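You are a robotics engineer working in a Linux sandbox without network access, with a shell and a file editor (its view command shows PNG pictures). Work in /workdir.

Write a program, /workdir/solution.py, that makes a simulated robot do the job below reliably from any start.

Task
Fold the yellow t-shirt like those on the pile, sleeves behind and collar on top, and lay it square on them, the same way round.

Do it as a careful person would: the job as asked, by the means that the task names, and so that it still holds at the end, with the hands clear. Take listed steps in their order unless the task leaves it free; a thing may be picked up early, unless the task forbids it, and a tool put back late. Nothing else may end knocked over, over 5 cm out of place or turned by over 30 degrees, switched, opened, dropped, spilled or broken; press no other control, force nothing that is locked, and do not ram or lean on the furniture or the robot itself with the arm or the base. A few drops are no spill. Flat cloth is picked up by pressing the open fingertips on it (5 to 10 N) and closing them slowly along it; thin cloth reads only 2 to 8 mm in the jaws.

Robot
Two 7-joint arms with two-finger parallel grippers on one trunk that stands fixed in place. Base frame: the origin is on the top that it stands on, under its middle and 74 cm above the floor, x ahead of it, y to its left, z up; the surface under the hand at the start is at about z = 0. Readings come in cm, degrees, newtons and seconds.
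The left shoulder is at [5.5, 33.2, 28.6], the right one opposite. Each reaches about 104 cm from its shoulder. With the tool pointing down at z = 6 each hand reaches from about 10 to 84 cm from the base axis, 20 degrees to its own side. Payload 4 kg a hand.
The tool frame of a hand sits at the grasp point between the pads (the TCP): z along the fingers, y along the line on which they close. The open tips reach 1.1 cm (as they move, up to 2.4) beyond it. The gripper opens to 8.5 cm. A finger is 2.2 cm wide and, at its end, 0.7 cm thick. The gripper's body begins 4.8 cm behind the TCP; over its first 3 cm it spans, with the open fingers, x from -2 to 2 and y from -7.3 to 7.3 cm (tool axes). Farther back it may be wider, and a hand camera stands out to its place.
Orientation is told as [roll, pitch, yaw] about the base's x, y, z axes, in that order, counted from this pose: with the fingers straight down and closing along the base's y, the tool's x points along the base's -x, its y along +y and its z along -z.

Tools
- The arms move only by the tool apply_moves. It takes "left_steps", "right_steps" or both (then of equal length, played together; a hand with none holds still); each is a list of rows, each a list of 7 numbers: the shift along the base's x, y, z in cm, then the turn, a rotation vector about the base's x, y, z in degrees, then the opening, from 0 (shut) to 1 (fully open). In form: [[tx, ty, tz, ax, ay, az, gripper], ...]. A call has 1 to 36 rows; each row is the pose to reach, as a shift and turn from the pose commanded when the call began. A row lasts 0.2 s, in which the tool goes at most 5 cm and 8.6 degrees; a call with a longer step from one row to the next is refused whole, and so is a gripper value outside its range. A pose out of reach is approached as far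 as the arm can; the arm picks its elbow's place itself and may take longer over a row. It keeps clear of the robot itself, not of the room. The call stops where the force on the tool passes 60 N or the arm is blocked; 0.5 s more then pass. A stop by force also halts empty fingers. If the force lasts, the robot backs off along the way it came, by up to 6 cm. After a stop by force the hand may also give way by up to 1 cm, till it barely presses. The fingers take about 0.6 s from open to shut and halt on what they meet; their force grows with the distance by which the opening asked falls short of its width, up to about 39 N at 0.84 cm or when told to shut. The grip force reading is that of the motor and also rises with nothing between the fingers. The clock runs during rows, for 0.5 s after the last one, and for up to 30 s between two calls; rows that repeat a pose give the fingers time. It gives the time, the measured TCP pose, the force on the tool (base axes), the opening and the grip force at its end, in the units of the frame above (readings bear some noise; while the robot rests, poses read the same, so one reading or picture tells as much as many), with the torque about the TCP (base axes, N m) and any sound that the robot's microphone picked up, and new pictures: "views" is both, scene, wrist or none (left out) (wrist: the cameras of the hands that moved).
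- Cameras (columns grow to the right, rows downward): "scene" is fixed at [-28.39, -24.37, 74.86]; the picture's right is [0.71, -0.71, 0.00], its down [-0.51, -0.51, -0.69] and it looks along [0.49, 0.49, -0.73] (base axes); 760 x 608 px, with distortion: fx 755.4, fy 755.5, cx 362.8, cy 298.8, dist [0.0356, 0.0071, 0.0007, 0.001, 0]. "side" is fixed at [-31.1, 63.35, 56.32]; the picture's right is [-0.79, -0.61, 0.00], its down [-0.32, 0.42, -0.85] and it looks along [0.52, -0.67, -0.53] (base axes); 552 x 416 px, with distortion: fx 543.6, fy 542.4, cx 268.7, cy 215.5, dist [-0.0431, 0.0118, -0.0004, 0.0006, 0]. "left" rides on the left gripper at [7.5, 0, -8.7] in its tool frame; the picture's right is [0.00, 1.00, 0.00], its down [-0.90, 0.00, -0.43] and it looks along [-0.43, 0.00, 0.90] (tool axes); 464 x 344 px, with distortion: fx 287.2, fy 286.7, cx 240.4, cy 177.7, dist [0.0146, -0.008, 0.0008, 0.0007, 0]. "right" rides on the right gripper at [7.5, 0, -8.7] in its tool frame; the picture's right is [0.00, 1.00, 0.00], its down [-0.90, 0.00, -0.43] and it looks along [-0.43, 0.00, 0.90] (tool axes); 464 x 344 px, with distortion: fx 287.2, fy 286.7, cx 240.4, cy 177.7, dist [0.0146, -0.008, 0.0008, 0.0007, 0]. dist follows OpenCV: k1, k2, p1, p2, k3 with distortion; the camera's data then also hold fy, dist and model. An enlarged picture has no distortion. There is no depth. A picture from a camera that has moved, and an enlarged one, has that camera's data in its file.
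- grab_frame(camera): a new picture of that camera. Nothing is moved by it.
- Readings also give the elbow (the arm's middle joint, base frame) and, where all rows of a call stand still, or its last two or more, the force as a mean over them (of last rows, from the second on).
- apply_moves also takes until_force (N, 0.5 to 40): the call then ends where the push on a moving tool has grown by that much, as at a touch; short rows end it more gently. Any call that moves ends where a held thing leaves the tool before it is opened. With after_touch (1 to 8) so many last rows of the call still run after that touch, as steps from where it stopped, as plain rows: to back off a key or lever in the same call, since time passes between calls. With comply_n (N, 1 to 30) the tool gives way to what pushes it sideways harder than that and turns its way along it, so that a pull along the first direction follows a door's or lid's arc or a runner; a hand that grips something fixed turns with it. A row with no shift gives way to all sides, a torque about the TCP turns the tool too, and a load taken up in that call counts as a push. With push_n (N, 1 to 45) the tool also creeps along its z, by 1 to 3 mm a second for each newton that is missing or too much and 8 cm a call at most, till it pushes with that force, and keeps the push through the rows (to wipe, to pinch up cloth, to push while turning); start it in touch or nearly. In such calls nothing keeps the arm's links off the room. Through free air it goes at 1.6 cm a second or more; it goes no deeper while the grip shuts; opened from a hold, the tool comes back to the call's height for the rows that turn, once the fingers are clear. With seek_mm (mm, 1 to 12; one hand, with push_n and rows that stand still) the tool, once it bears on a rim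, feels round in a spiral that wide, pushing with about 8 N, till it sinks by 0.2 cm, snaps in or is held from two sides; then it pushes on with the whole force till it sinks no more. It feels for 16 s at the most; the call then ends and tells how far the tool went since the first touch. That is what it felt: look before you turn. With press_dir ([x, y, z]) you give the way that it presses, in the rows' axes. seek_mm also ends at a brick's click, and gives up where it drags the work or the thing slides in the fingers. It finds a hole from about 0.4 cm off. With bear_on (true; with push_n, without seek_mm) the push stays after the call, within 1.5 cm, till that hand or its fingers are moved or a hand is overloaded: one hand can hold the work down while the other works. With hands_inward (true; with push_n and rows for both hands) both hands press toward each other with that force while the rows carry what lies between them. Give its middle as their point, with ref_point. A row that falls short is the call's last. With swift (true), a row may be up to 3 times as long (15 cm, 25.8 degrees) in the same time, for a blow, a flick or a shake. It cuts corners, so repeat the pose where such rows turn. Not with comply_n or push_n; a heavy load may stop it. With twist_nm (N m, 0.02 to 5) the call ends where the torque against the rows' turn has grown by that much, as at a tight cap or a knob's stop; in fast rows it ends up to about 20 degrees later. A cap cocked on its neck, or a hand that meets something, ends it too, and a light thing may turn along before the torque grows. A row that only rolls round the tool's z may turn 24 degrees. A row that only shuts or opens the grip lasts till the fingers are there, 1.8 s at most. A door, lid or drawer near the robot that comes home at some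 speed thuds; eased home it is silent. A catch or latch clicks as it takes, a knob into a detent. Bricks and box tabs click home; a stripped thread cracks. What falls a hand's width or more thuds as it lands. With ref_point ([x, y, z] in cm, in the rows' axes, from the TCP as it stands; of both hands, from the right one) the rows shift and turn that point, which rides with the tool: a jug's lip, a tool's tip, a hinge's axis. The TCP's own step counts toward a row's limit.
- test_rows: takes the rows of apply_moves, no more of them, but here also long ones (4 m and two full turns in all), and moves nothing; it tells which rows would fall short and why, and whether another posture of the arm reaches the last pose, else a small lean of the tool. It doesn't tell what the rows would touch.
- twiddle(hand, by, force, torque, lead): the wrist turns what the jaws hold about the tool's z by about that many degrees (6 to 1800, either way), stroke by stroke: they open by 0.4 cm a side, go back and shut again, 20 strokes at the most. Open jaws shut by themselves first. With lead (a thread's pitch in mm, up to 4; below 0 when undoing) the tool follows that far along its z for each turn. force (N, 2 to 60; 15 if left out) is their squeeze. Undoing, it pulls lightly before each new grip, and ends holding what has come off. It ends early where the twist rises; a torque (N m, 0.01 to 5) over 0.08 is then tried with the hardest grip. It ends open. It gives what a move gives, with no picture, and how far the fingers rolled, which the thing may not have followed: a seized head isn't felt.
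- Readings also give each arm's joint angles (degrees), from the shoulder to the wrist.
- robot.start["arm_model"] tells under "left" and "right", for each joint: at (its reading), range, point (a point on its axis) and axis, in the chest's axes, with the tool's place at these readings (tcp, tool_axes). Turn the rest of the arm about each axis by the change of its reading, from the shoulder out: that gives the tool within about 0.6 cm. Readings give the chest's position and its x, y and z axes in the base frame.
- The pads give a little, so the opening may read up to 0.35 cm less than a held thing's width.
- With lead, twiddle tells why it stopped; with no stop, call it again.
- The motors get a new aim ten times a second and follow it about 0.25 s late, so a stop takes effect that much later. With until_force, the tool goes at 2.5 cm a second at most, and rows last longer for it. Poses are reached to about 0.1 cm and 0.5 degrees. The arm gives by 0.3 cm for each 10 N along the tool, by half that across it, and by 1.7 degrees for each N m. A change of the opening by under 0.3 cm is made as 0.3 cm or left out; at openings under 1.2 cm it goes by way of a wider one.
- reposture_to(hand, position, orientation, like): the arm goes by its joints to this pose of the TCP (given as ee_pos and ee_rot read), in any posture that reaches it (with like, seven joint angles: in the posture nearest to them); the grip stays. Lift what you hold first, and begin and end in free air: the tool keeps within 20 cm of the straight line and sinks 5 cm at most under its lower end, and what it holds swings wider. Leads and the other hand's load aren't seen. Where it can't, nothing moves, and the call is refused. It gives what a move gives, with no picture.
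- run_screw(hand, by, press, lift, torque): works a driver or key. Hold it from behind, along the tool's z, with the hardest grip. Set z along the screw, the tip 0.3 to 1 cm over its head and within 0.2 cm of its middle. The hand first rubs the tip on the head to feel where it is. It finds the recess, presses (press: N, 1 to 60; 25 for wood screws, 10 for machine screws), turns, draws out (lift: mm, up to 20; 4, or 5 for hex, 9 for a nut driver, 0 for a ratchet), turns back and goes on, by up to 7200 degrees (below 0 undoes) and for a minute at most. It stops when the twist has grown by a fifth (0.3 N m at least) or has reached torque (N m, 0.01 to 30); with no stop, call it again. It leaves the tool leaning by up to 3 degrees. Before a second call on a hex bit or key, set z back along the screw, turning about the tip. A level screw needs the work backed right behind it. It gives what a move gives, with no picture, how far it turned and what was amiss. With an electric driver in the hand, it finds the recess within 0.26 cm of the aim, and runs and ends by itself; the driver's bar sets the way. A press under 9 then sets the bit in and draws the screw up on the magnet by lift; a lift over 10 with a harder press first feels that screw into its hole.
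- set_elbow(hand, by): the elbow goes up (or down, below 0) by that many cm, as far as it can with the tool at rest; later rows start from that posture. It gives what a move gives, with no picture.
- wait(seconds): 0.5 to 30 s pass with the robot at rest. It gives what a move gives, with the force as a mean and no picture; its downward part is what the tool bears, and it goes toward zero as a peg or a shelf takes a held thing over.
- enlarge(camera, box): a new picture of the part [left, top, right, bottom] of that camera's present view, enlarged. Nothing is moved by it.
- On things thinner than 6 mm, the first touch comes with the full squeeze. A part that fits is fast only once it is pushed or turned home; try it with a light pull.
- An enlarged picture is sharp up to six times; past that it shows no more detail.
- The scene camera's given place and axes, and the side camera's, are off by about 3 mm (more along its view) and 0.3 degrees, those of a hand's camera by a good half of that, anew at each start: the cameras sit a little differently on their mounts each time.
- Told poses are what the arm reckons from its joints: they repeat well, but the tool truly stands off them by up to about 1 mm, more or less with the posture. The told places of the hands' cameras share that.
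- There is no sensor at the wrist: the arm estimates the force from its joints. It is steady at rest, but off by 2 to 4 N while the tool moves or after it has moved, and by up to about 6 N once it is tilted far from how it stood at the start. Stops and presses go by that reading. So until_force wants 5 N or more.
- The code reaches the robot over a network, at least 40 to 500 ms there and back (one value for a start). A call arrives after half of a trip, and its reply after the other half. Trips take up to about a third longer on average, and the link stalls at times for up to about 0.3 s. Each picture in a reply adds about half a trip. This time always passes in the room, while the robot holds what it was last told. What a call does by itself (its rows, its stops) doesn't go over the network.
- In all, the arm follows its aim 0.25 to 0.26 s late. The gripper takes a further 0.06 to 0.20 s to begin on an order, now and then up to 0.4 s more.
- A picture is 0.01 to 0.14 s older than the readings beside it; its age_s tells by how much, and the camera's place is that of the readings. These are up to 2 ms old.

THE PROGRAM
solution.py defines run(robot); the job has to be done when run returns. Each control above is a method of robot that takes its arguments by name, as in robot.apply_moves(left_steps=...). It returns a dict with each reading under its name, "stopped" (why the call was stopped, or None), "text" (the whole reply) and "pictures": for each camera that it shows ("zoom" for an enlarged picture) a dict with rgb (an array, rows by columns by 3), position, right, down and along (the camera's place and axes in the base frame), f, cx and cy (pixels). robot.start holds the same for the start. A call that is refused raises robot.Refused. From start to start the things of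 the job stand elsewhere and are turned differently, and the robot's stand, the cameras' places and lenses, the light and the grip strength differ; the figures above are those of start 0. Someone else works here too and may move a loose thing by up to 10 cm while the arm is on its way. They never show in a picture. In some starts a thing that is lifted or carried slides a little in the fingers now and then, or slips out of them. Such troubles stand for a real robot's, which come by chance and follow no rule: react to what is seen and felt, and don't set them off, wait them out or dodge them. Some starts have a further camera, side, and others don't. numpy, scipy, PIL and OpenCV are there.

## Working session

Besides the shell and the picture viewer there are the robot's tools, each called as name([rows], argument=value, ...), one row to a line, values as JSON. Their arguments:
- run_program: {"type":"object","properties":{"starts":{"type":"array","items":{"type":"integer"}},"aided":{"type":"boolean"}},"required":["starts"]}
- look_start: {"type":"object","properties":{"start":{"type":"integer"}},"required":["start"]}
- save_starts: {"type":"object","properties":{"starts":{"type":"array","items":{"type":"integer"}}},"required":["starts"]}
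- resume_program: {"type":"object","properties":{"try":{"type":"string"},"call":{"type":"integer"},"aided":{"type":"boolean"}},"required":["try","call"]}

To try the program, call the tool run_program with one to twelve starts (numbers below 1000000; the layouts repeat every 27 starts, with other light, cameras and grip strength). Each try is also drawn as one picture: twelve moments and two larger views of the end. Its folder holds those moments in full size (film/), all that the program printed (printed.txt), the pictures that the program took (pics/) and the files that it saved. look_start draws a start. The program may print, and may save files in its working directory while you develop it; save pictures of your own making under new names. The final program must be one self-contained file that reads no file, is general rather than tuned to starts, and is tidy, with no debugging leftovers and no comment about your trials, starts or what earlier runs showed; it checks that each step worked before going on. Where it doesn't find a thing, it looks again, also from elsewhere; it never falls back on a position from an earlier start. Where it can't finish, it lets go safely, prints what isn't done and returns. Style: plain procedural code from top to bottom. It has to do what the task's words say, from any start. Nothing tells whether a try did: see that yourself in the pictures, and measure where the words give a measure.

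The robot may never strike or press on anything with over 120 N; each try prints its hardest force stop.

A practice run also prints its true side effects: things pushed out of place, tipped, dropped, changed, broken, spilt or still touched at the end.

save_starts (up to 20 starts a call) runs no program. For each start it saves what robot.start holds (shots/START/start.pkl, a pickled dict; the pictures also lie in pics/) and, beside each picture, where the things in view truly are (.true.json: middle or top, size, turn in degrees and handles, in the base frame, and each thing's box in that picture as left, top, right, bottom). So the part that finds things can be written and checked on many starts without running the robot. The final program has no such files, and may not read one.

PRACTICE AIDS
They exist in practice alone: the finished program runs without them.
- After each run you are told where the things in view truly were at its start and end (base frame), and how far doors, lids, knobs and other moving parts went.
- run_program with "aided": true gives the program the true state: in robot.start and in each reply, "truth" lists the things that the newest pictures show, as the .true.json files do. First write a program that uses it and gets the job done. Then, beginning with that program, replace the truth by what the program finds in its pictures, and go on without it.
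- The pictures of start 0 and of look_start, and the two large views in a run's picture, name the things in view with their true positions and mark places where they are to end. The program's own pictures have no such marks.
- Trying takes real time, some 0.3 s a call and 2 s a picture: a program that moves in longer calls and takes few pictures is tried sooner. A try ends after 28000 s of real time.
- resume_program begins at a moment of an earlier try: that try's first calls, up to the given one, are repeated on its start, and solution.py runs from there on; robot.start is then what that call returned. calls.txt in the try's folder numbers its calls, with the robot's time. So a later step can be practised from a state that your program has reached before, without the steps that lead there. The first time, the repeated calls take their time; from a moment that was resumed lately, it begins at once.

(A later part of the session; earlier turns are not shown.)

View /workdir/dev/v.png

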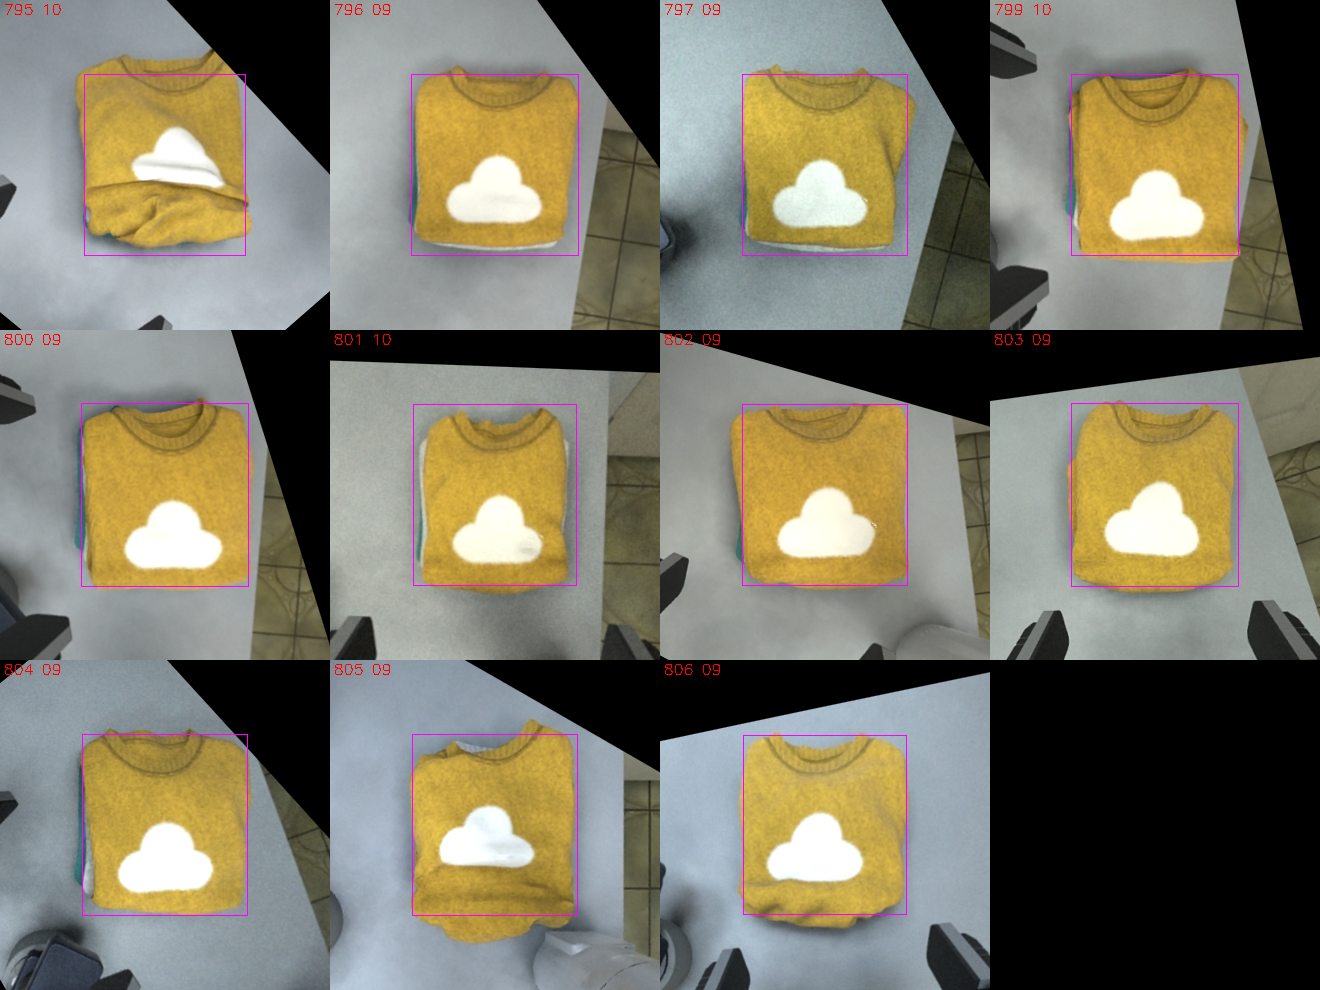

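```bash
cd /workdir && cat dev/job.py
```

```text
from plans import *

# ---------------------------------------------------------------- looking

def ring(centre, radius, height=0.0):
    return at_height(centre + np.r_[[(0, 0)], radius * toward(np.arange(0, 360, 45))], height)


def survey():
    """Look all round for the wall and the table's edges; gives the rough places of the shirt and the pile."""
    robot, own = now["robot"], []
    first = [seen_by(camera, robot.start) for camera in robot.start["pictures"]]
    set_fingers(HANDS, AJAR)
    body = np.concatenate([room["posts"]] + [np.c_[balls(hand, joints_now(hand)), RADII] for hand in HANDS])
    normals = toward(np.arange(0, 360, 22.5))
    room["walls"] = (normals, (body[:, :2] @ normals.T + body[:, 3:]).max(0) + 4)    # till the wall is known, the arms stay drawn in
    for ways, lead in (((45, 315, 225, 135), 2.5), ((90, 0, 270, 180), 1.2)):
        for way in ways:
            own += look_at(at_height([far * toward(way + aside) for far in (15, 30, 45, 60) for aside in range(-40, 41, 20)], 0), 66, 0.1)
        wall = find_wall(first + own, lead)
        if wall:
            break
    else:
        raise Trouble("the wall behind the table doesn't show")
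    room["walls"] = (wall[0][None], np.array([wall[1]]))
    note('wall', [], round(heading(wall[0])), wall[1], np.round(now['dbg']))
    yellow, light, blind = map_table(own)
    for _ in range(3):
        note('survey', [], len(blind), blind.mean(0).round() if len(blind) else 0, peak_of(yellow), peak_of(light))
        if len(blind) > 120:
            own += look_at(at_height(blind[::len(blind) // 20], 0), 55, 0.2)
            yellow, light, blind = map_table(own)
    return peak_of(yellow), peak_of(light)


def find_pile(guess):
    """Measure the pile from a picture and, the first time, its height by touch."""
    used, top = [], room.get("pile", {}).get("top")
    for radius in (15, 15, 24, 32):
        pictures = look_at(ring(guess, radius, 3), min(2.4 * radius, 55), used=used)
        used += pictures
        pile = pictures and pile_outline(pictures[0], guess, (top or 4) - 0.9)
        if pile and top is None:
            room["pile"] = dict(pile, top=4)
            top = press_on({"path": at_height([pile["middle"]] * 2, [6, 4]), "closing": heading(pile["way"]), "press": 0.8, "fussy": 1}, 5)[0]
            pile = pile_outline(pictures[0], pile["middle"], top - 0.9)
        if pile and np.linalg.norm(pile["middle"] - guess) < radius - 9:
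            room["pile"] = dict(pile, top=top)
            note('pile', [], pile['middle'].round(1), round(heading(pile['way']), 1), pile['size'].round(1), round(top, 2), now.get('Wh'))
            return
        guess = pile["middle"] if pile else guess
    raise Trouble("the pile doesn't show")


def find_shirt(expected, way, height, used=()):
    """The shirt as it lies now, looked for round the expected points and then farther afield; `way` is about that of its collar."""
    used, centre = list(used), (expected.min(0) + expected.max(0)) / 2
    for attempt in range(5):
        rim = expected[(expected @ toward(np.arange(0, 360, 30)).T).argmax(0)]
        rim = rim + (3 + 2 * attempt) * unit(rim - centre)
        targets = at_height(np.r_[rim, (rim + centre) / 2], 0)
        distance = 14 + 1.4 * np.linalg.norm(rim - centre, axis=1).max()
        pictures = look_at(targets, distance, used=used)
        shirt = pictures and shirt_in(pictures, centre, height)
        if shirt and 25 < len(shirt["hidden"]) and np.linalg.norm(shirt["area"].mean(0) - centre) < 8:
            pictures += look_at(np.r_[targets, at_height(shirt["hidden"][::len(shirt["hidden"]) // 24], 0)], distance, used=used + pictures)
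            shirt = shirt_in(pictures, centre, height)
        used += pictures
        if shirt:
            slant = np.linalg.norm(pictures[0]["position"][:2] - shirt["area"].mean(0)) / pictures[0]["position"][2]
            note('shirt', [], len(pictures), shirt['area'].mean(0).round(1), round(len(shirt['area']) * CELL ** 2), 'hidden', len(shirt['hidden']), 'slant', round(slant, 2))
            if (len(shirt["hidden"]) <= 25 + 25 * attempt) and slant < 0.5 + 0.15 * attempt:
                keep('look', dict(shirt, way=way, pictures=pictures))  # DEBUG
                return dict(shirt, way=way, pictures=used)
            expected = shirt["outline"]
            centre = (expected.min(0) + expected.max(0)) / 2
        else:
            expected = centre + (expected - centre) * 1.4
    raise Trouble("the shirt doesn't show whole")


# ---------------------------------------------------------------- handling cloth

def pinch_and_path(grip):
    """The goals that bring the open fingers down on a grip, and those along its path, with its pause for the cloth to hang still."""
    down = [fingertips_at(grip["path"][0] + z * UP, grip["tools"][0], grip.get("opening", AJAR)) for z in (3, 1.2, 0)]
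    return down, [fingertips_at(tip, tool, grip.get("press", 0)) for k, (tip, tool) in enumerate(zip(grip["path"], grip["tools"]))
                  for _ in range(6 if k == grip.get("pause") else 1)]


def approach(choices):
    """Bring the hands over the easiest of the choices of grips that the arms get through; gives the plan."""
    for attempt in range(5):
        cost, plan = easiest(choices)  # DEBUG
        #FINAL plan = easiest(choices)[1]
        note('plan', [], round(cost, 1), {h: (np.round(p['path'][0], 1).tolist(), np.round(p['tools'][0][:, 2], 2).tolist(), round(heading(p['tools'][0][:, 1]) - p['closing']) % 180) for h, p in (plan or {}).items()})
        if plan is None:
            raise Trouble("the hands can't reach")
        goals = {hand: grip["joints"] for hand, grip in plan.items()}
        if len(plan) == 1:
            (hand, grip), = plan.items()
            goals[OTHER[hand]] = out_of_the_way(OTHER[hand], grip["bodies"])
        if take_postures(goals):
            if shortfall({hand: sum(pinch_and_path(grip), []) for hand, grip in plan.items()}) < 0.5 + attempt:
                return plan
            now["missed"] += [grip["joints"] for grip in plan.values()]
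            tried = [id(grip["path"]) for grip in plan.values()]
            choices = [(toll + 15 * (id(grips[0]["path"]) in tried), grips) for toll, grips in choices]
    raise Trouble("the arms find no way to the shirt")


def follow(legs, speed):
    """Move through the goals and tell how many were passed; one goal that an arm just can't reach is left out."""
    done, count = 0, len(next(iter(legs.values())))
    for left_out in (1, 0):
        if done == count or move({hand: leg[done:] for hand, leg in legs.items()}, speed):
            return count
        done += sum(np.linalg.norm([goal[0] - aim_now(hand)[0] for goal in leg[done:]], axis=1) for hand, leg in legs.items()).argmin()
        if now["reply"]["stopped"]:
            break
        done += left_out
    return done


def withdraw(wipes):
    """Open the hands a little, stroke the pinched cloth flat by the given shifts, and lift them clear."""
    legs = {}
    for hand, wipe in wipes.items():
        tcp, tool = aim_now(hand)
        opening = max(AJAR, now[hand]["opening"])
        tcp = tcp + (low_edge(tool, opening) - low_edge(tool, now[hand]["opening"])) * UP
        end = tcp + at_height(wipe, 0.6)
        legs[hand] = [(tcp, tool, opening), (tcp + at_height(0.6 * wipe, 0.1), tool, opening), (end, tool, opening),
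                      (end + 2 * UP, tool, opening), (end + max(HOVER + 3.5 - end[2], 6) * UP, tool, AJAR)]
    follow(legs, 3)


def holding(plan):
    """Whether the jaws are as far apart as the layers of each grip keep them."""
    return all(grip.get("thickness", 0.06) < now["reply"][hand + "_opening"] < 1.6 for hand, grip in plan.items())


def carry(choices, shirt):
    """Pinch the shirt, take it along the grips' paths and let go; tells whether that was done. What slips on the way is put back."""
    if time.time() - now['t0'] > 4200: raise Trouble('too slow')  # DEBUG
    plan = approach(choices)
    hand = next(iter(plan))
    if has_moved(shirt, seen_by(hand, now["robot"].grab_frame(camera=hand)), plan[hand]["path"][0, :2]):
        return False
    legs = {hand: pinch_and_path(grip)[1] for hand, grip in plan.items()}
    move({hand: pinch_and_path(grip)[0] for hand, grip in plan.items()}, 2.5)
    move({hand: [(aim_now(hand)[0] + 0.08 * UP, aim_now(hand)[1], 0)] for hand in plan})
    count = len(legs[hand]) - 1
    done = follow({hand: leg[1:] for hand, leg in legs.items()}, 3.5) if holding(plan) else 0
    if count - 2 <= done < count:
        done += follow({hand: leg[done + 1:] for hand, leg in legs.items()}, 3.5)
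    if 0 < done < count:
        follow({hand: leg[done:0:-1] + [(leg[0][0] + UP, *leg[0][1:])] for hand, leg in legs.items()}, 3.5)
    withdraw({hand: grip["wipe"] if "wipe" in grip and done == count else np.zeros(2) for hand, grip in plan.items()})
    note('carried', [], done == count, done, count)
    return done == count


def press_on(grip, force):
    """Set the open fingertips down on something and, along the grip's path, slide it; gives the height of the touch and the pose (x, y, turn) reached."""
    (hand, grip), = approach([(0, [grip])]).items()
    start, tool, opening = grip["path"][0], grip["tools"][0], grip["press"]
    move({hand: [fingertips_at(at_height(start[:2], 6.5), tool, opening)]})
    table_level = fingertips_at(at_height(start[:2], 0), tool, opening)
    move({hand: [table_level]}, 1, until_force=force)
    height = now["reply"][hand + "_ee_pos"][2] - table_level[0][2]
    if np.ptp(grip["path"][:, :2], axis=0).any() or np.any(grip.get("spin", 0)):
        follow({hand: [fingertips_at(at_height(tip[:2], height - 0.05), tool, opening) for tip, tool in zip(grip["path"][1:], grip["tools"][1:])]}, 2.5)
    tcp, turned = aim_now(hand)
    withdraw({hand: np.zeros(2)})
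    return height, np.r_[(tcp + tip_length(opening) * turned[:, 2])[:2], heading(turned[:, 1]) - heading(tool[:, 1])]


def within_reach(shirt, choices_of, bearable, fixed_end):
    """Slide the shirt, if its grips cost more than is bearable, to where both hands can do them; gives the shirt as it then lies."""
    for attempt in range(6):
        cost = easiest(choices_of(shirt))[0]
        note('reach', [], round(cost, 1))
        if cost < bearable + 12 * attempt:
            break
        route = plan_slide(shirt, choices_of, fixed_end)
        if route is None or np.abs(route[-1] - route[0]).max() < 1:
            break
        for count in range(len(route), 1, -1):
            grip = {"path": at_height(route[:count, :2], 1.0), "spin": route[:count, 2], "closing": 0, "press": 0.8, "fussy": 1}
            if plan_grips([grip])[0] < 15 + 2 * count:
                break
        shirt = slid(shirt, press_on(grip, 7)[1])
        shirt = find_shirt(shirt["outline"], shirt["way"], shirt["height"])
    return shirt


# ---------------------------------------------------------------- the steps

def patch(frame, low, high, half):
    return spot(frame, [low, low, high, high], np.array([-1, 1, 1, -1]) * half)


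def size_of(shirt):
    along, aside = within(frame_of(shirt), shirt["area"])
    return np.percentile(along, 99.9), np.ptp(np.percentile(aside, (0.1, 99.9)))


def sleeve_tips(shirt, frame):
    """The middles of the outermost ends to the left and to the right."""
    aside = within(frame, shirt["area"])[1]
    return np.array([shirt["area"][side * aside > (side * aside).max() - 1.6].mean(0) for side in SIDES])


def lay_out(shirt, frame):
    """Take the shirt by its sleeves and lay it out face down; its collar part is then still doubled over."""
    def choices_of(shirt):
        sleeves = sleeves_in_heap(shirt, frame[1]) if size_of(shirt)[1] < 1.5 * SPAN else None
        return lay_choices(frame, *sleeves or (sleeve_tips(shirt, frame_of(shirt)), [heading(shirt["way"]) + 90] * 2))

    for _ in range(4):
        if size_of(shirt)[1] < 1.5 * SPAN and sleeves_in_heap(shirt, frame[1]) is None:
            shirt = find_shirt(shirt["outline"], shirt["way"], shirt["height"], shirt["pictures"])
        shirt = within_reach(shirt, choices_of, 16, fixed_end=True)
        note('=== lay', [], now.get('cuff'))
        held = carry(choices_of(shirt), shirt)
        shirt = find_shirt(np.r_[patch(frame, 0, SLEEVE_LINE, BODY), patch(frame, 26, 29, SPAN)] if held else shirt["outline"], frame[1], 0.5)
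        length, width = size_of(shirt)
        note('laid', [], round(length, 1), round(width, 1), 'print', round(len(shirt['print']) * CELL ** 2), np.round(within(frame, frame_of(shirt)[0]), 1))
        if width > 1.75 * SPAN and length > SLEEVE_LINE - 4:
            return shirt
    raise Trouble("the shirt isn't laid out")


def spread(shirt, place):
    """Open the doubled collar part; where there is no room for the swing, draw the shirt back first."""
    for _ in range(4):
        frame = frame_of(shirt)
        drag = np.clip(within(place, frame[0])[0], 5.5, 11)
        note('=== spread', [], np.round(within(place, frame[0]), 1), round(wrapped(heading(frame[1]) - heading(place[1]))))
        choices = spread_choices(shirt, frame, drag)
        carry(choices if easiest(choices)[1] else pull_choices(shirt, frame, -4), shirt)
        shirt = find_shirt(np.r_[patch(frame, -drag, LENGTH - drag, BODY), patch(frame, 22 - drag, 32 - drag, SPAN)], frame[1], 0.4)
        ends = ends_at(shirt, frame_of(shirt), np.arange(-12, 13, 2))[:, 0]
        if np.median(ends) > SLEEVE_LINE + 3 or ends[4:-4].mean() > ends[[0, -1]].max() + 2:        # longer now, or the collar stands out
            return shirt
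    raise Trouble("the shirt isn't spread")


def shoulders_lack(shirt):
    """By how much the shirt is too short at its two shoulders."""
    return SHOULDER - ends_at(shirt, frame_of(shirt), 9 * SIDES)[:, 0]


def smooth(shirt, place):
    """Draw pleats and tucks, which show in the outline, out along the table, else through the air; then draw the shirt to its place."""
    for rise, bearable in ((0, 1), (1, 1.7), (0, NEVER)):
        frame, lack = frame_of(shirt), shoulders_lack(shirt)
        ahead = within(place, frame[0])[0]
        note('spread size', [], np.round(size_of(shirt), 1), lack.round(1), neck_of(shirt, frame) is not None, 'ahead', round(ahead, 1))
        if max(lack.mean(), lack.max() - 1.2, 2 * (neck_of(shirt, frame) is None)) > bearable:
            length = max(lack.mean() + 1.2, 2.2, -ahead)
        elif -2.5 < ahead < 5:
            break
        else:
            length, rise = -0.75 * ahead, 0
        choices = pull_choices(shirt, frame, length, rise)
        if easiest(choices, 40 + 10 * max(lack.mean(), 1))[1]:
            note('=== pull', [], round(length, 1), rise)
            carry(choices, shirt)
            shirt = find_shirt(np.r_[shirt["outline"], shirt["outline"] + length * frame[1]], frame[1], 0.4)
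    return shirt


def flatten(shirt, laid, place):
    """Lay the crumpled shirt out flat and face down, once more if it comes out short or shows its print."""
    for _ in range(2):
        shirt = smooth(spread(lay_out(shirt, laid), place), place)
        note('flat size', [], np.round(size_of(shirt), 1), shoulders_lack(shirt).round(1))
        if shoulders_lack(shirt).max() < 6.5 and len(shirt["print"]) * CELL ** 2 < 25:
            return shirt
    raise Trouble("the shirt doesn't lie smooth and face down")


def middle_line(shirt, side, half):
    """The frame through the middles of hem and collar; the hem's is `half` in from the edge opposite to the side."""
    frame = frame_of(shirt)
    edge = np.median(edges_at(shirt, frame, np.arange(2, 9))[:, int(side > 0)])
    frame = (spot(frame, 0, edge + side * half), frame[1])
    neck = neck_of(shirt, frame)
    note('neck', [], neck is not None and np.round(within(frame, neck), 1))
    return frame if neck is None else (frame[0], unit(neck - frame[0]))


def fold_sides(shirt):
    """Fold each side in, with its sleeve; where the hands can't do that together, they do it one after the other."""
    widths, half = FOLD_AT, np.ptp(np.median(edges_at(shirt, frame_of(shirt), np.arange(2, 9)), axis=0)) / 2
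    for side in SIDES[np.argsort(off_pile(sleeve_tips(shirt, frame_of(shirt))))]:
        for attempt in range(5):
            frame = middle_line(shirt, side, half)
            reached = side * edges_at(shirt, frame, np.arange(2, 33, 2))[:, int(side < 0)]
            choices = side_choices(shirt, frame, side, widths)
            if attempt: note('reached', [], reached.round(1))  # DEBUG
            if not choices:
                break
            if attempt == 4:
                raise Trouble("a side isn't folded in")
            note('=== side', [], side, np.round(widths, 1), len(choices[0][1]))
            held = carry(choices, shirt)
            shirt = find_shirt(shirt["outline"][side * within(frame, shirt["outline"])[1] < (12 if held else SPAN + 5)], frame[1], 0.6)
        half = np.median(reached[:4])
        widths = FOLD_AT + np.clip(FOLD_AT - [np.median(reached[9:]), half], -2, (2, 0)) / 2
    return shirt


def fold_in_half(shirt):
    """Fold the hem up to the shoulders."""
    for _ in range(3):
        shirt = within_reach(shirt, lambda shirt: half_choices(shirt, frame_of(shirt)), 100, fixed_end=False)
        frame = frame_of(shirt)
        note('=== half', [], np.round(size_of(shirt), 1), np.ptp(edges_at(shirt, frame, np.arange(2, 33, 3)), axis=1).round(1))
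        held = carry(half_choices(shirt, frame), shirt)
        shirt = find_shirt(patch(frame, LENGTH / 2 - 1 if held else 0, LENGTH + 1, 10), frame[1], 1.2)
        note('stack', [], np.round(size_of(shirt), 1))
        if size_of(shirt)[0] < 0.7 * LENGTH:
            return shirt
    raise Trouble("the shirt isn't folded in half")


def misfit(shirt):
    """How far the shirt reaches beyond the pile at the collar, at the foot, to the left and to the right, and by how many degrees it is turned."""
    pile = room["pile"]
    along, aside = within((pile["middle"], pile["way"]), shirt["area"])
    beyond = np.percentile([along, -along, aside, -aside], 99.5, axis=1) - np.repeat(pile["size"], 2) / 2
    return beyond, wrapped(heading(frame_of(shirt)[1]) - heading(pile["way"]))


def sticking_out(shirt):
    """The largest step in the folded shirt's sides, as where a lower layer peeps out."""
    edges = edges_at(shirt, frame_of(shirt), np.arange(2, size_of(shirt)[0] - 3, 0.5))
    return np.abs(edges[4:] - edges[:-4]).max()


def put_on_pile(shirt):
    """Turn the folded shirt face up onto the pile, and lay it anew while it isn't square on it."""
    def choices_of(shirt):
        frame, pile, length = frame_of(shirt), room["pile"], size_of(shirt)[0]
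        turn_over = off_pile(shirt["area"].mean(0)) > 0
        length = np.clip(length + 1.5 * turn_over, 19.5, 21.5)        # the pinch draws the upper layer out a little
        inset = 1 + 0.5 * bool(misses) if turn_over else max(misfit(shirt)[0][1] + 0.7, 1)        # on the pile, the pinch has to lie within its edge
        end = (spot((pile["middle"] + shift, pile["way"]), inset - 1 - length / 2, 0), pile["way"])
        edges = edges_at(shirt, frame, [2, 3, 4]).mean(0)
        asides = edges.mean() + SIDES * max(np.ptp(edges) / 2 - 2.2, 5.6)
        pinches = spot(frame, ends_at(shirt, frame, asides)[:, 1] + inset, asides)
        return [(toll, [dict(grip, thickness=0.06 if misses > 1 else 0.35) for grip in pile_grips(frame[1], pinches, 1.03 * asides, end, turn_over, lean_over)])
                for toll, lean_over in ((0, 15), (2 if turn_over else 10, 5))]

    shift, layings, misses = np.zeros(2), 0, 0
    while misses < 4:
        if off_pile(shirt["area"].mean(0)) > 0:
            shirt = within_reach(shirt, choices_of, 16, fixed_end=True)
            find_pile(room["pile"]["middle"])
        elif easiest(choices_of(shirt))[1] is None:
            break
        note('=== transfer', [], np.round(size_of(shirt), 1))
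        held, pile = carry(choices_of(shirt), shirt), room["pile"]
        shirt = find_shirt(ring(pile["middle"], 13)[:, :2] if held else shirt["outline"], pile["way"] if held else shirt["way"], 1.0)
        if not held or off_pile(shirt["area"].mean(0)) > 0:
            misses += 1
            continue
        beyond, askew = misfit(shirt)
        note('RESULT', [], beyond.round(1), round(askew), np.round(size_of(shirt), 1), 'out', round(sticking_out(shirt), 1))
        if max(np.abs(beyond).max(), np.abs(beyond[::2] + beyond[1::2]).max()) < 2.5 and abs(askew) < 7 and sticking_out(shirt) < 1.6:
            return
        offset = spot((0, pile["way"]), beyond[0] - beyond[1], beyond[2] - beyond[3]) / 2
        layings += 1
        if layings == 3 or np.linalg.norm(offset) < 1 and abs(askew) < 5:        # laying it anew mends its place, not its shape
            break
        shift, misses = shift - 0.7 * offset, 0
    raise Trouble("the folded shirt isn't square on the pile")


def let_go():
    """Open the hands and lift those that are low."""
    for hand in HANDS:
        if aim_now(hand)[0][2] < HOVER or now[hand]["opening"] < AJAR:
            withdraw({hand: np.zeros(2)})


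def run(robot):
    now.update(robot=robot, reply=robot.start)
    read_arms(robot.start)
    try:
        heap, pile = survey()
        find_pile(pile)
        chart_reach()
        laid, place = choose_frame()
        note('place', [], spot(place, LENGTH / 2, 0).round(), round(heading(place[1])), round(within(place, laid[0])[0], 1), [round(easiest(g)[0]) for g in usual_steps(place, within(place, laid[0])[0])])
        shirt = find_shirt(ring(heap, 12)[:, :2], place[1], 1.2)
        shirt = flatten(shirt, laid, place)
        shirt = fold_sides(shirt)
        shirt = fold_in_half(shirt)
        put_on_pile(shirt)
    #FINAL except (Trouble, robot.Refused, ValueError, IndexError) as trouble:
    except (Trouble, robot.Refused) as trouble:  # DEBUG
        let_go()
        print("Not done:", trouble)
        note('TROUBLE', [], trouble)
    except Exception:  # DEBUG
        note('CRASH', [], traceback.format_exc()[-900:])  # DEBUG
```

```bash
cd /workdir && export OMP_NUM_THREADS=1 OPENBLAS_NUM_THREADS=1 && cut -c1-220 runs/036_start798/log.txt | head -60; ls runs/036_start798/pics | head -50; python dev/states.py 036 '2:11' 52 215 1 795 805 806 801
```

```text
[0s t=1.3] move True 
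     left [45.52, -6.58, 36.33] [-0.1, 0.0, 0.1] F [0.0, 0.0, -0.1] open 3.2 [33, 39, -32, 44, 20, 100, 125]
     right [43.35, -45.32, 35.73] [0.0, -0.1, 0.0] F [-0.1, 0.0, 0.0] open 3.16 [30, 17, 66, 86, -16, 87, -144]
[4s t=5.3] hop right [50, 3, -1, 138, 0, 38, -90] 
[8s t=7.6] hop right [65, 2, 0, 109, 0, 68, -90] 
[12s t=11.7] hop right [61, 11, -1, 54, -5, 106, -153] 
[12s t=11.7] look right 10.4 
[14s t=13.1] move True 
     right [23.29, 4.81, 52.68] [0.3, -10.6, 90.2] F [2.1, -2.0, 0.6] open 8.52 [60, 11, -1, 54, -5, 106, -153]
[16s t=14.8] move True 
     right [23.29, 4.81, 52.68] [0.3, -10.6, 90.2] F [2.1, -2.0, 0.6] open 3.16 [60, 11, -1, 54, -5, 106, -153]
[17s t=14.8] no way to look left 11.9 
[17s t=14.8] no way to look left 13.7 
[17s t=14.8] no way to look left 17.9 
[17s t=14.8] no way to look left 21.2 
[17s t=14.8] no way to look left 22.5 
[17s t=14.8] no way to look left 1.3 
[20s t=17.9] hop left [37, 18, 0, 90, 0, 72, 90] 
[23s t=20.3] hop left [37, 14, -1, 124, 0, 42, 90] 
[25s t=21.8] hop left [50, 3, -1, 138, 0, 38, 90] 
[27s t=23.4] hop left [64, 3, -1, 138, 0, 38, 90] 
[29s t=24.8] hop left [79, 14, -1, 124, 0, 42, 90] 
[32s t=27.2] hop left [93, 18, 0, 90, 0, 72, 90] 
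[35s t=30.1] hop left [92, 19, -6, 47, -18, 98, 47] 
[35s t=30.1] look left 5.3 
[37s t=31.5] move True 
     left [-9.49, -15.27, 53.62] [-0.1, 25.3, 29.9] F [0.3, 0.6, -0.3] open 8.52 [92, 19, -7, 47, -18, 98, 47]
[40s t=33.0] move True 
     left [-9.49, -15.26, 53.63] [-0.1, 25.3, 29.9] F [0.2, 0.6, -0.2] open 3.16 [92, 19, -7, 47, -18, 98, 47]
[40s t=33.0] no way to look right 2.2 
[40s t=33.0] no way to look right 8.0 
[48s t=41.6] hop right [43, 10, -15, 89, -38, 81, -1] 
[48s t=41.6] look right 14.6 
[50s t=43.1] move True 
     right [11.13, 9.55, 41.79] [-40.0, -2.5, -128.7] F [1.4, -0.3, -1.8] open 8.48 [42, 10, -16, 89, -38, 81, -1]
[53s t=44.7] move True 
     right [11.13, 9.55, 41.78] [-40.0, -2.5, -128.7] F [1.4, -0.3, -1.8] open 3.12 [42, 10, -16, 89, -38, 81, -1]
[57s t=49.2] hop right [46, 6, -10, 78, -33, 82, 63] 
[57s t=49.2] look right 5.4 
[59s t=50.5] move True 
     right [15.66, 11.67, 49.23] [-3.9, 36.8, -62.0] F [0.8, 0.9, 0.2] open 8.48 [41, 7, -17, 77, -32, 82, 62]
[62s t=52.1] move True 
     right [15.66, 11.67, 49.22] [-3.9, 36.8, -62.0] F [0.8, 0.8, 0.2] open 3.16 [41, 7, -17, 77, -32, 82, 63]
[62s t=52.1] no way to look right 3.7 
[62s t=52.1] no way to look left 3.9 
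[66s t=56.0] hop right [-16, 0, -8, 76, -31, 111, 121] 
[66s t=56.0] look right 9.9 
[68s t=57.4] move True 
     right [33.32, -21.61, 51.53] [13.0, 28.2, -54.0] F [0.1, 1.5, 1.9] open 8.52 [3, -1, 11, 77, -31, 111, 121]
[70s t=58.9] move True 
     right [33.32, -21.61, 51.53] [13.0, 28.2, -54.0] F [0.1, 1.5, 1.9] open 3.16 [3, -1, 11, 77, -31, 111, 121]
[74s t=62.0] hop left [46, 6, -10, 78, -33, 82, 64] 
[74s t=62.0] look left 5.3 
[76s t=63.4] move True 
     left [15.6, -11.42, 49.2] [3.7, 36.8, 61.9] F [-0.4, 0.3, 0.4] open 8.52 [46, 6, -11, 78, -33, 82, 64]
[78s t=65.0] move True 
     left [15.6, -11.42, 49.2] [3.7, 36.8, 61.9] F [-0.5, 0.2, 0.3] open 3.16 [46, 6, -11, 78, -33, 82, 64]
[81s t=67.7] hop left [82, 20, -8, 57, -33, 109, 78] 
[81s t=67.7] look left 2.5 
[84s t=69.1] move True 
000_left.json
000_left.png
000_right.json
000_right.png
000_scene.json
000_scene.png
000_side.json
000_side.png
008_right.json
008_right.png
021_left.json
021_left.png
026_right.json
026_right.png
031_right.json
031_right.png
036_right.json
036_right.png
041_left.json
041_left.png
046_left.json
046_left.png
063_right.json
063_right.png
073_left.json
073_left.png
078_left.json
078_left.png
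083_left.json
083_left.png
089_left.json
089_left.png
```

View /workdir/dev/v.png

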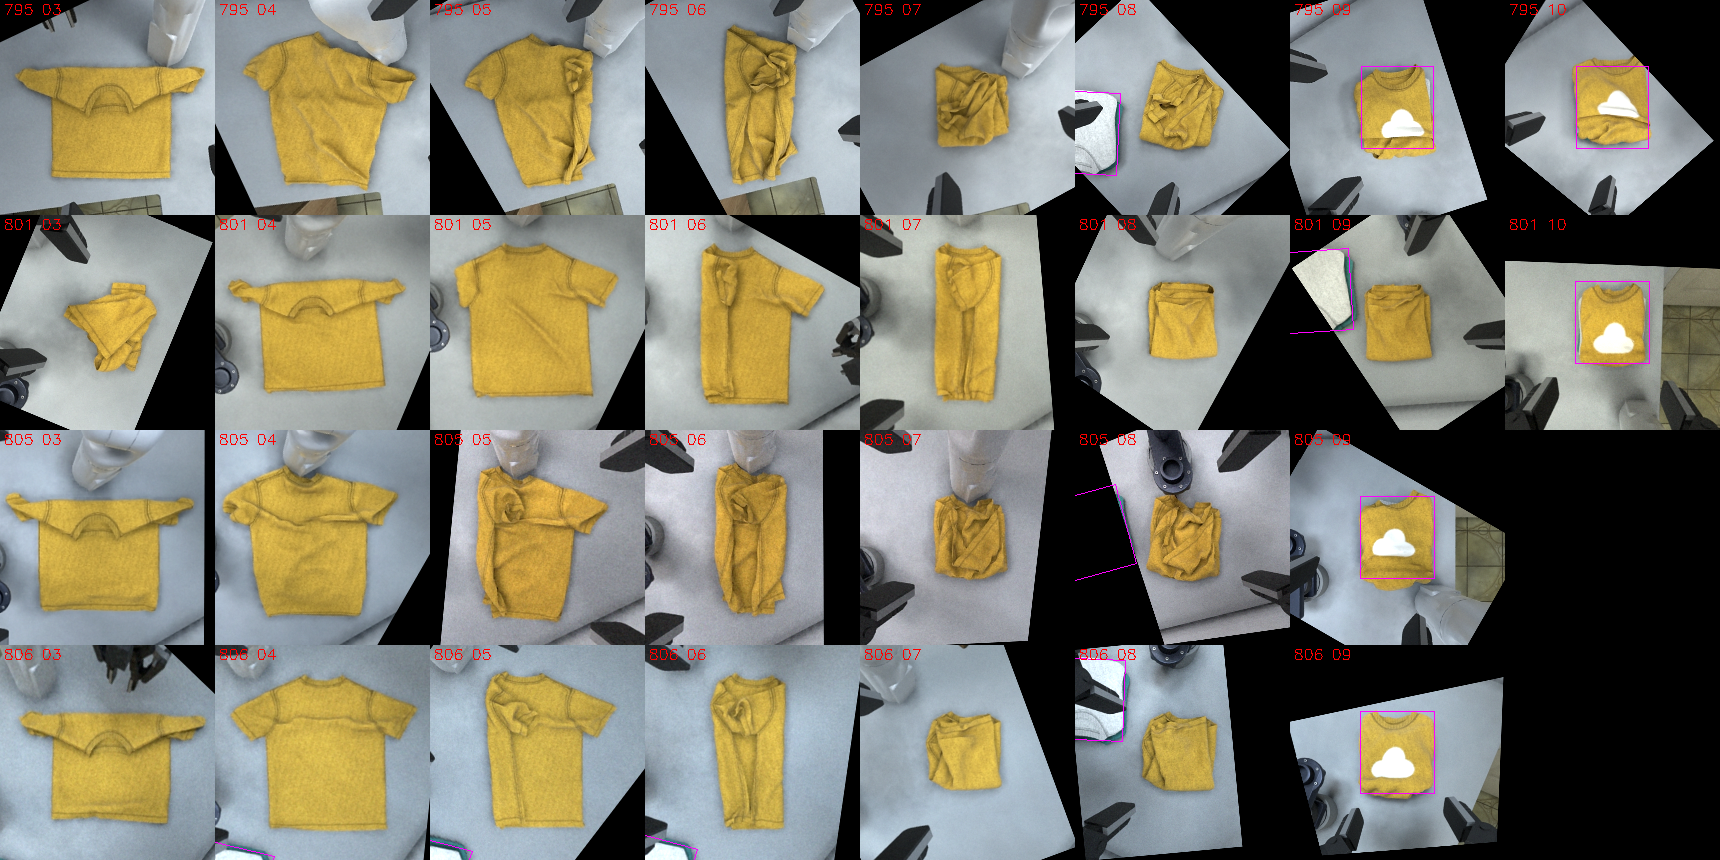

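```bash
cd /workdir && cat dev/see.py
```

```text
from arm import *

# ---------------------------------------------------------------- finding the room and the pile

MAP = 90                               # half the side of the room's map, which has cells of 1 cm
CELL = 0.2                             # side of a cell in close views


def top_view(picture, centre, half, cell, height=0.0):
    """A picture as if seen from straight above: the cells' places, their colours and which of them it shows."""
    steps = np.arange(-half, half, cell)
    places = np.stack(np.meshgrid(steps, steps, indexing="ij"), -1) + centre
    pixels = project(picture, at_height(places, height(places) if callable(height) else height))[0].astype(np.float32)
    smooth = cv2.GaussianBlur(picture["rgb"].astype(np.float32), (0, 0), max(0.7, 1.6 * cell))
    return places, cv2.remap(smooth, pixels, None, cv2.INTER_LINEAR) + 2, cv2.remap(picture["clear"], pixels, None, cv2.INTER_NEAREST) > 0


def blueness(colours):
    """About 0.5 for grey, less for warm colours and least for yellow."""
    return colours[..., 2] / (colours[..., 0] + colours[..., 1])


def disc(radius):
    return np.hypot(*np.ogrid[-int(radius):int(radius) + 1, -int(radius):int(radius) + 1]) <= radius


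def largest_blob(mask):
    labels, count = ndimage.label(mask)
    return ndimage.binary_fill_holes(labels == np.bincount(labels.ravel())[1:].argmax() + 1) if count else mask


def grey_cells(places, colours, shown):
    """The cells that have the colour of the table round the robot's foot."""
    near = shown & (np.linalg.norm(places, axis=-1) < 35)
    if near.sum() < 100:
        return np.zeros_like(shown)
    light, blue = colours.sum(-1), blueness(colours)
    return shown & (blue > 0.82 * np.percentile(blue[near], 85)) & (light > 0.35 * np.percentile(light[near], 70))


def find_wall(pictures, lead):
    """Normal and distance of the wall, from the dark line where the table meets it; None if no line leads the others enough."""
    normals = toward(np.arange(0, 360, 1.5))
    votes = np.zeros((len(normals), 2 * MAP))
    for picture in pictures:
        places, colours, shown = top_view(picture, (0, 0), MAP, 0.5)
        dip = cv2.morphologyEx(np.log(colours.sum(-1)), cv2.MORPH_BLACKHAT, disc(7).astype(np.uint8))
        line = ndimage.binary_erosion(grey_cells(places, colours, shown), disc(5)) & (dip > 0.05)
        for row, distances in zip(votes, normals @ places[line].T):
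            row += np.histogram(distances, 2 * MAP, (0, MAP), weights=np.minimum(dip[line], 0.25))[0]
    votes = ndimage.uniform_filter1d(votes, 3)
    votes[:, :50] = 0
    way, distance = np.unravel_index(votes.argmax(), votes.shape)
    now['dbg'] = (votes.max(), votes[normals @ normals[way] < 0.98].max())  # DEBUG
    return (normals[way], distance / 2) if votes.max() > lead * votes[normals @ normals[way] < 0.98].max() else None


def map_table(pictures):
    """Note how far each cell lies inside the free table top; gives maps of how yellow and how light things on it are, and the largest blind spot."""
    table, yellow, light, views = np.zeros((4, 2 * MAP, 2 * MAP))
    for picture in pictures:
        places, colours, shown = top_view(picture, (0, 0), MAP, 1.0)
        normals, distances = room["walls"]
        before = (places @ normals.T < distances).all(-1)
        grey, cloth = grey_cells(places, colours, shown) & before, shown & (blueness(colours) < 0.27)
        level = np.log(colours.sum(-1))
        floor = ndimage.minimum_filter(np.where(ndimage.binary_erosion(grey, disc(2)), ndimage.median_filter(level, 7), 99), 27)
        light += np.where(grey, np.clip(level - ndimage.maximum_filter(np.where(grey, floor, 0), 27), 0, 0.35), 0)
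        table += grey
        yellow += cloth * (0.35 - blueness(colours))
        views += shown
    views_or_one = np.maximum(views, 1)
    yellow, light = ndimage.gaussian_filter(yellow / views_or_one, 4), ndimage.gaussian_filter(light / views_or_one, 5)
    apart, nearest = ndimage.distance_transform_edt(views == 0, return_indices=True)
    top = (table > 0.7 * views)[tuple(nearest)] & (apart < 12) & before
    top = largest_blob(ndimage.binary_opening(top, disc(2)))
    top = largest_blob(ndimage.binary_closing(top | (yellow > 0.4 * yellow.max()), disc(5))) & before
    free = ndimage.distance_transform_edt(top) - ndimage.distance_transform_edt(~top)
    for *middle, _, radius in room["posts"][room["posts"][:, 2] < 5]:
        free = np.minimum(free, np.linalg.norm(places - middle, axis=-1) - radius + 0.5)
    room["free"] = free
    return yellow * (free > 0), light * (free > 4), places[largest_blob(before & (apart > 2) & (np.linalg.norm(places, axis=-1) < 55))]


def free_around(points):
    """How far points of the table lie from its edges and from the robot's feet."""
    return ndimage.map_coordinates(room["free"], np.moveaxis(np.asarray(points) + MAP, -1, 0), order=1, cval=-MAP)


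def peak_of(chart):
    return np.array(np.unravel_index(chart.argmax(), chart.shape)) - float(MAP)


def pile_outline(picture, centre, height):
    """Middle, collar direction and size of the light top of the pile, or None if it doesn't show whole."""
    places, colours, shown = top_view(picture, centre, 28, CELL, height)
    level = np.log(np.minimum(colours.sum(-1), 3.6 * colours[..., 2])).astype(np.float32)        # yellow counts as dark
    seamless = cv2.morphologyEx(level, cv2.MORPH_CLOSE, disc(4).astype(np.uint8))
    near = shown & (np.linalg.norm(places - centre, axis=-1) < 13)
    if near.sum() * CELL ** 2 < 300:
        return None
    white = np.percentile(seamless[near], 80)
    core = largest_blob(ndimage.binary_opening(shown & (seamless > white - 0.12), disc(8)))
    if not 150 < core.sum() * CELL ** 2 < 600:
        return None
    middle, ways, outs = places[core].mean(0), toward(np.arange(360)), np.arange(5, 14, 0.1)
    for _ in range(2):                 # the sides are four lines, square to each other, at which the brightness falls
        lines = middle + outs[:, None, None, None] * ways + np.arange(-6, 6.1, 0.5)[:, None, None] * across(ways)
        bright, seen = (ndimage.map_coordinates(chart, np.moveaxis(lines - places[0, 0], -1, 0) / CELL, order=1).mean(1)
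                        for chart in (np.maximum(seamless, white - 0.45), shown.astype(float)))
        fall = -ndimage.gaussian_filter1d(bright, 2, axis=0, order=1) * (seen > 0.8)
        sides = ndimage.uniform_filter1d(fall.max(0).reshape(4, 90).sum(0), 3, mode="wrap").argmax() + np.arange(0, 360, 90)
        reach = outs[fall.argmax(0)[sides]]
        middle = middle + reach @ ways[sides] / 2
    inside = np.abs((places - middle) @ ways[sides].T).max(-1) < reach.mean() - 1
    seams = inside & (seamless - level > np.percentile((seamless - level)[inside], 97))
    collar = ways[sides] @ (np.median(places[seams], axis=0) - middle)
    way, size = ways[sides[collar.argmax()]], np.roll(reach[:2] + reach[2:], collar.argmax())
    now['dbg'] = (inside, seams, fall.max(0)[np.roll(sides, -collar.argmax())], collar.max())  # DEBUG
    if collar.max() < 3 or fall.max(0)[sides].min() < 0.004:
        return None
    return {"middle": middle + 0.35 * way, "way": way, "size": size + (1.6, 1.1)}        # rounded edges and the collar's tips lie beyond the lines


# ---------------------------------------------------------------- finding the shirt

def bare_around(points):
    """How far the bare table reaches round these places."""
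    return np.minimum(free_around(points), off_pile(points))


def ground(points, margin=0.0):
    """Height of what cloth at these places lies on."""
    return (off_pile(points) < margin) * room["pile"]["top"]


def grey_in(picture):
    """The blueness that grey things have in a picture."""
    colours = picture["rgb"][picture["clear"] > 0] + 2.0
    blue = blueness(colours[colours.sum(-1) > 0.7 * np.percentile(colours.sum(-1), 80)])
    return np.clip(np.median(blue[blue > 0.85 * np.percentile(blue, 90)]), 0.45, 0.65)


def yellow_cells(pictures, centre, half, height):
    """Places, which of them show the shirt's colour, and which show at all; the first picture of a place counts."""
    blue, margin = np.nan, 12 * (off_pile(centre) < -3)
    for picture in pictures:
        places, colours, shown = top_view(picture, centre, half, CELL, lambda places: ground(places, margin) + height)
        blue = np.where(shown & np.isnan(blue), blueness(colours) / grey_in(picture), blue)
    sure = (blue < 0.44) & (free_around(places) > -6)
    return places, (blue < 0.59) & ndimage.binary_dilation(sure, disc(3)), ~np.isnan(blue)


def shirt_in(pictures, centre, height):
    """The shirt's area, outline and print as points, and the parts of its outline that may be hidden; None if it doesn't show."""
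    places, cloth, shown = yellow_cells(pictures, centre, 44, height)
    blob = largest_blob(ndimage.binary_opening(ndimage.binary_closing(cloth, disc(2)), disc(2)))
    if blob.sum() * CELL ** 2 < 60:
        return None
    contour = max(cv2.findContours(blob.astype(np.uint8), cv2.RETR_EXTERNAL, cv2.CHAIN_APPROX_NONE)[0], key=len)[:, 0]
    return {"area": places[blob], "outline": evenly(places[contour[:, 1], contour[:, 0]]), "height": height,
            "print": places[blob & ~cloth & shown],
            "hidden": places[ndimage.binary_dilation(blob, disc(1)) & ~blob & ~shown & (free_around(places) > 1.5)]}


def evenly(outline):
    """A closed outline, smoothed, anticlockwise and with four points to the cm."""
    outline = ndimage.gaussian_filter1d(outline, 1.5, axis=0, mode="wrap")
    if (across(outline) * np.roll(outline, -1, 0)).sum() < 0:
        outline = outline[::-1]
    closed = np.r_[outline, outline[:1]]
    along = np.r_[0, np.linalg.norm(np.diff(closed, axis=0), axis=1).cumsum()]
    return np.stack([np.interp(np.arange(0, along[-1], 0.25), along, closed[:, i]) for i in (0, 1)], 1)


def has_moved(shirt, picture, centre):
    """Whether a close picture shows the shirt elsewhere than it was."""
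    places, cloth, shown = yellow_cells([picture], centre, 9, shirt["height"])
    light = top_view(picture, centre, 9, CELL, lambda places: ground(places) + shirt["height"])[1].sum(-1)
    inside = np.zeros(cloth.shape, np.uint8)
    cv2.fillPoly(inside, [((shirt["outline"] - places[0, 0]) / CELL)[:, ::-1].round().astype(np.int32)], 1)
    gained = cloth & ~ndimage.binary_dilation(inside, disc(12))
    lost = shown & ~cloth & ndimage.binary_erosion(inside, disc(9), border_value=1) & (light > 0.7 * np.median(light))
    note('moved?', [], gained.sum() * CELL ** 2, lost.sum() * CELL ** 2, shown.sum() * CELL ** 2)
    return (gained.sum() + lost.sum()) * CELL ** 2 > 12 + len(shirt["print"]) * CELL ** 2


def farthest(points, origin):
    return points[np.linalg.norm(points - origin, axis=1).argmax()]


def sleeves_in_heap(shirt, way):
    """Pinches, closing directions and spins for laying a crumpled shirt along `way`, the sleeve that goes left first; None if no cuff shows."""
    outline, area = shirt["outline"], shirt["area"]
    best = (-NEVER, None)
    for count in range(29, 36):        # a cuff shows as a straight edge, 7 to 9 cm long, between two square corners
        ends = np.roll(outline, -count, 0)
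        inward = across(unit(ends - outline))
        bulge = np.ptp([((np.roll(outline, -k, 0) - outline) * inward).sum(1) for k in range(2, count - 1)], axis=0)
        squareness = np.minimum((unit(np.roll(outline, 5, 0) - outline) * inward).sum(1), (unit(np.roll(ends, -5, 0) - ends) * inward).sum(1))
        score = squareness - 1.5 * bulge
        i = score.argmax()
        best = max(best, (score[i], np.array([outline[i], ends[i]]), inward[i]), key=lambda found: found[0])
    score, cuff, inward = best
    now['cuff'] = round(score, 2)  # DEBUG
    if score < 0.35:
        return None
    middle = cuff.mean(0)
    core = area[cKDTree(outline).query(area)[0] > 2.0]        # leaves out narrow tips, such as the collar's
    lobe = farthest(core, middle)
    collar = farthest(outline[np.linalg.norm(outline - lobe, axis=1) > 5], middle)
    leftward = across(unit(lobe - middle))
    collar_side = np.sign((collar - lobe) @ leftward)
    corner = cuff[(collar_side * cuff @ leftward).argmax()]
    pinches = [lobe + 1.4 * unit(lobe - middle), corner + 0.5 * unit(middle - corner)]
    askew = collar_side * wrapped(heading(inward) - heading(collar_side * across(way)))
    spins = [0, collar_side * (np.clip(askew, 10, 50) - askew)]        # a cuff that points toward the hem would twist its sleeve
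    return [np.array(part)[::int(collar_side)] for part in (pinches, [heading(leftward), heading(inward)], spins)]


def spot(frame, along, aside):
    """A place on the table, from a frame: the middle of the hem and the way to the collar."""
    origin, way = frame
    return origin + np.asarray(along, float)[..., None] * way + np.asarray(aside, float)[..., None] * across(way)


def within(frame, points):
    """Places as their distances along and aside in a frame."""
    origin, way = frame
    return (points - origin) @ way, (points - origin) @ across(way)


def extents(values, keys, rows):
    """The highest and the lowest of the values whose keys lie near each of the rows."""
    near = [values[np.abs(keys - row) < max(0.6, np.abs(keys - row).min() + 0.3)] for row in np.atleast_1d(rows)]
    return np.array([(part.max(), part.min()) for part in near])


def ends_at(shirt, frame, asides):
    """Where the shirt ends toward the collar and toward the hem, at these distances aside."""
    return extents(*within(frame, shirt["area"]), asides)


def edges_at(shirt, frame, alongs):
    """Where the shirt ends to the left and to the right, at these distances along."""
    return extents(*within(frame, shirt["area"])[::-1], alongs)


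def frame_of(shirt):
    """The frame that the shirt's straight edges give, with about the expected way."""
    chords, angle = np.roll(shirt["outline"], -20, 0) - shirt["outline"], heading(shirt["way"])
    for width in (25, 15, 10, 10):
        off = (heading(chords) - angle + 45) % 90 - 45
        angle += np.average(off, weights=np.exp(-(off / width) ** 2))
    frame = (shirt["area"].mean(0), toward(angle))
    foot = np.median(ends_at(shirt, frame, np.arange(-5, 6))[:, 1])
    return spot(frame, foot, np.median(edges_at(shirt, frame, foot + np.arange(3, 14)), axis=0).mean()), frame[1]


def neck_of(shirt, frame):
    """The middle between the two tips of the collar, or None if they don't show."""
    hull = shirt["outline"][np.sort(cv2.convexHull(shirt["outline"].astype(np.float32), returnPoints=False)[:, 0])]
    middles, widths = (hull + np.roll(hull, 1, 0)) / 2, np.linalg.norm(hull - np.roll(hull, 1, 0), axis=1)
    along, aside = within(frame, middles)
    fits = (along > 28) & (np.abs(aside) < 4.5) & (widths > 6.5) & (widths < 13)
    return middles[fits][along[fits].argmax()] if fits.any() else None
```

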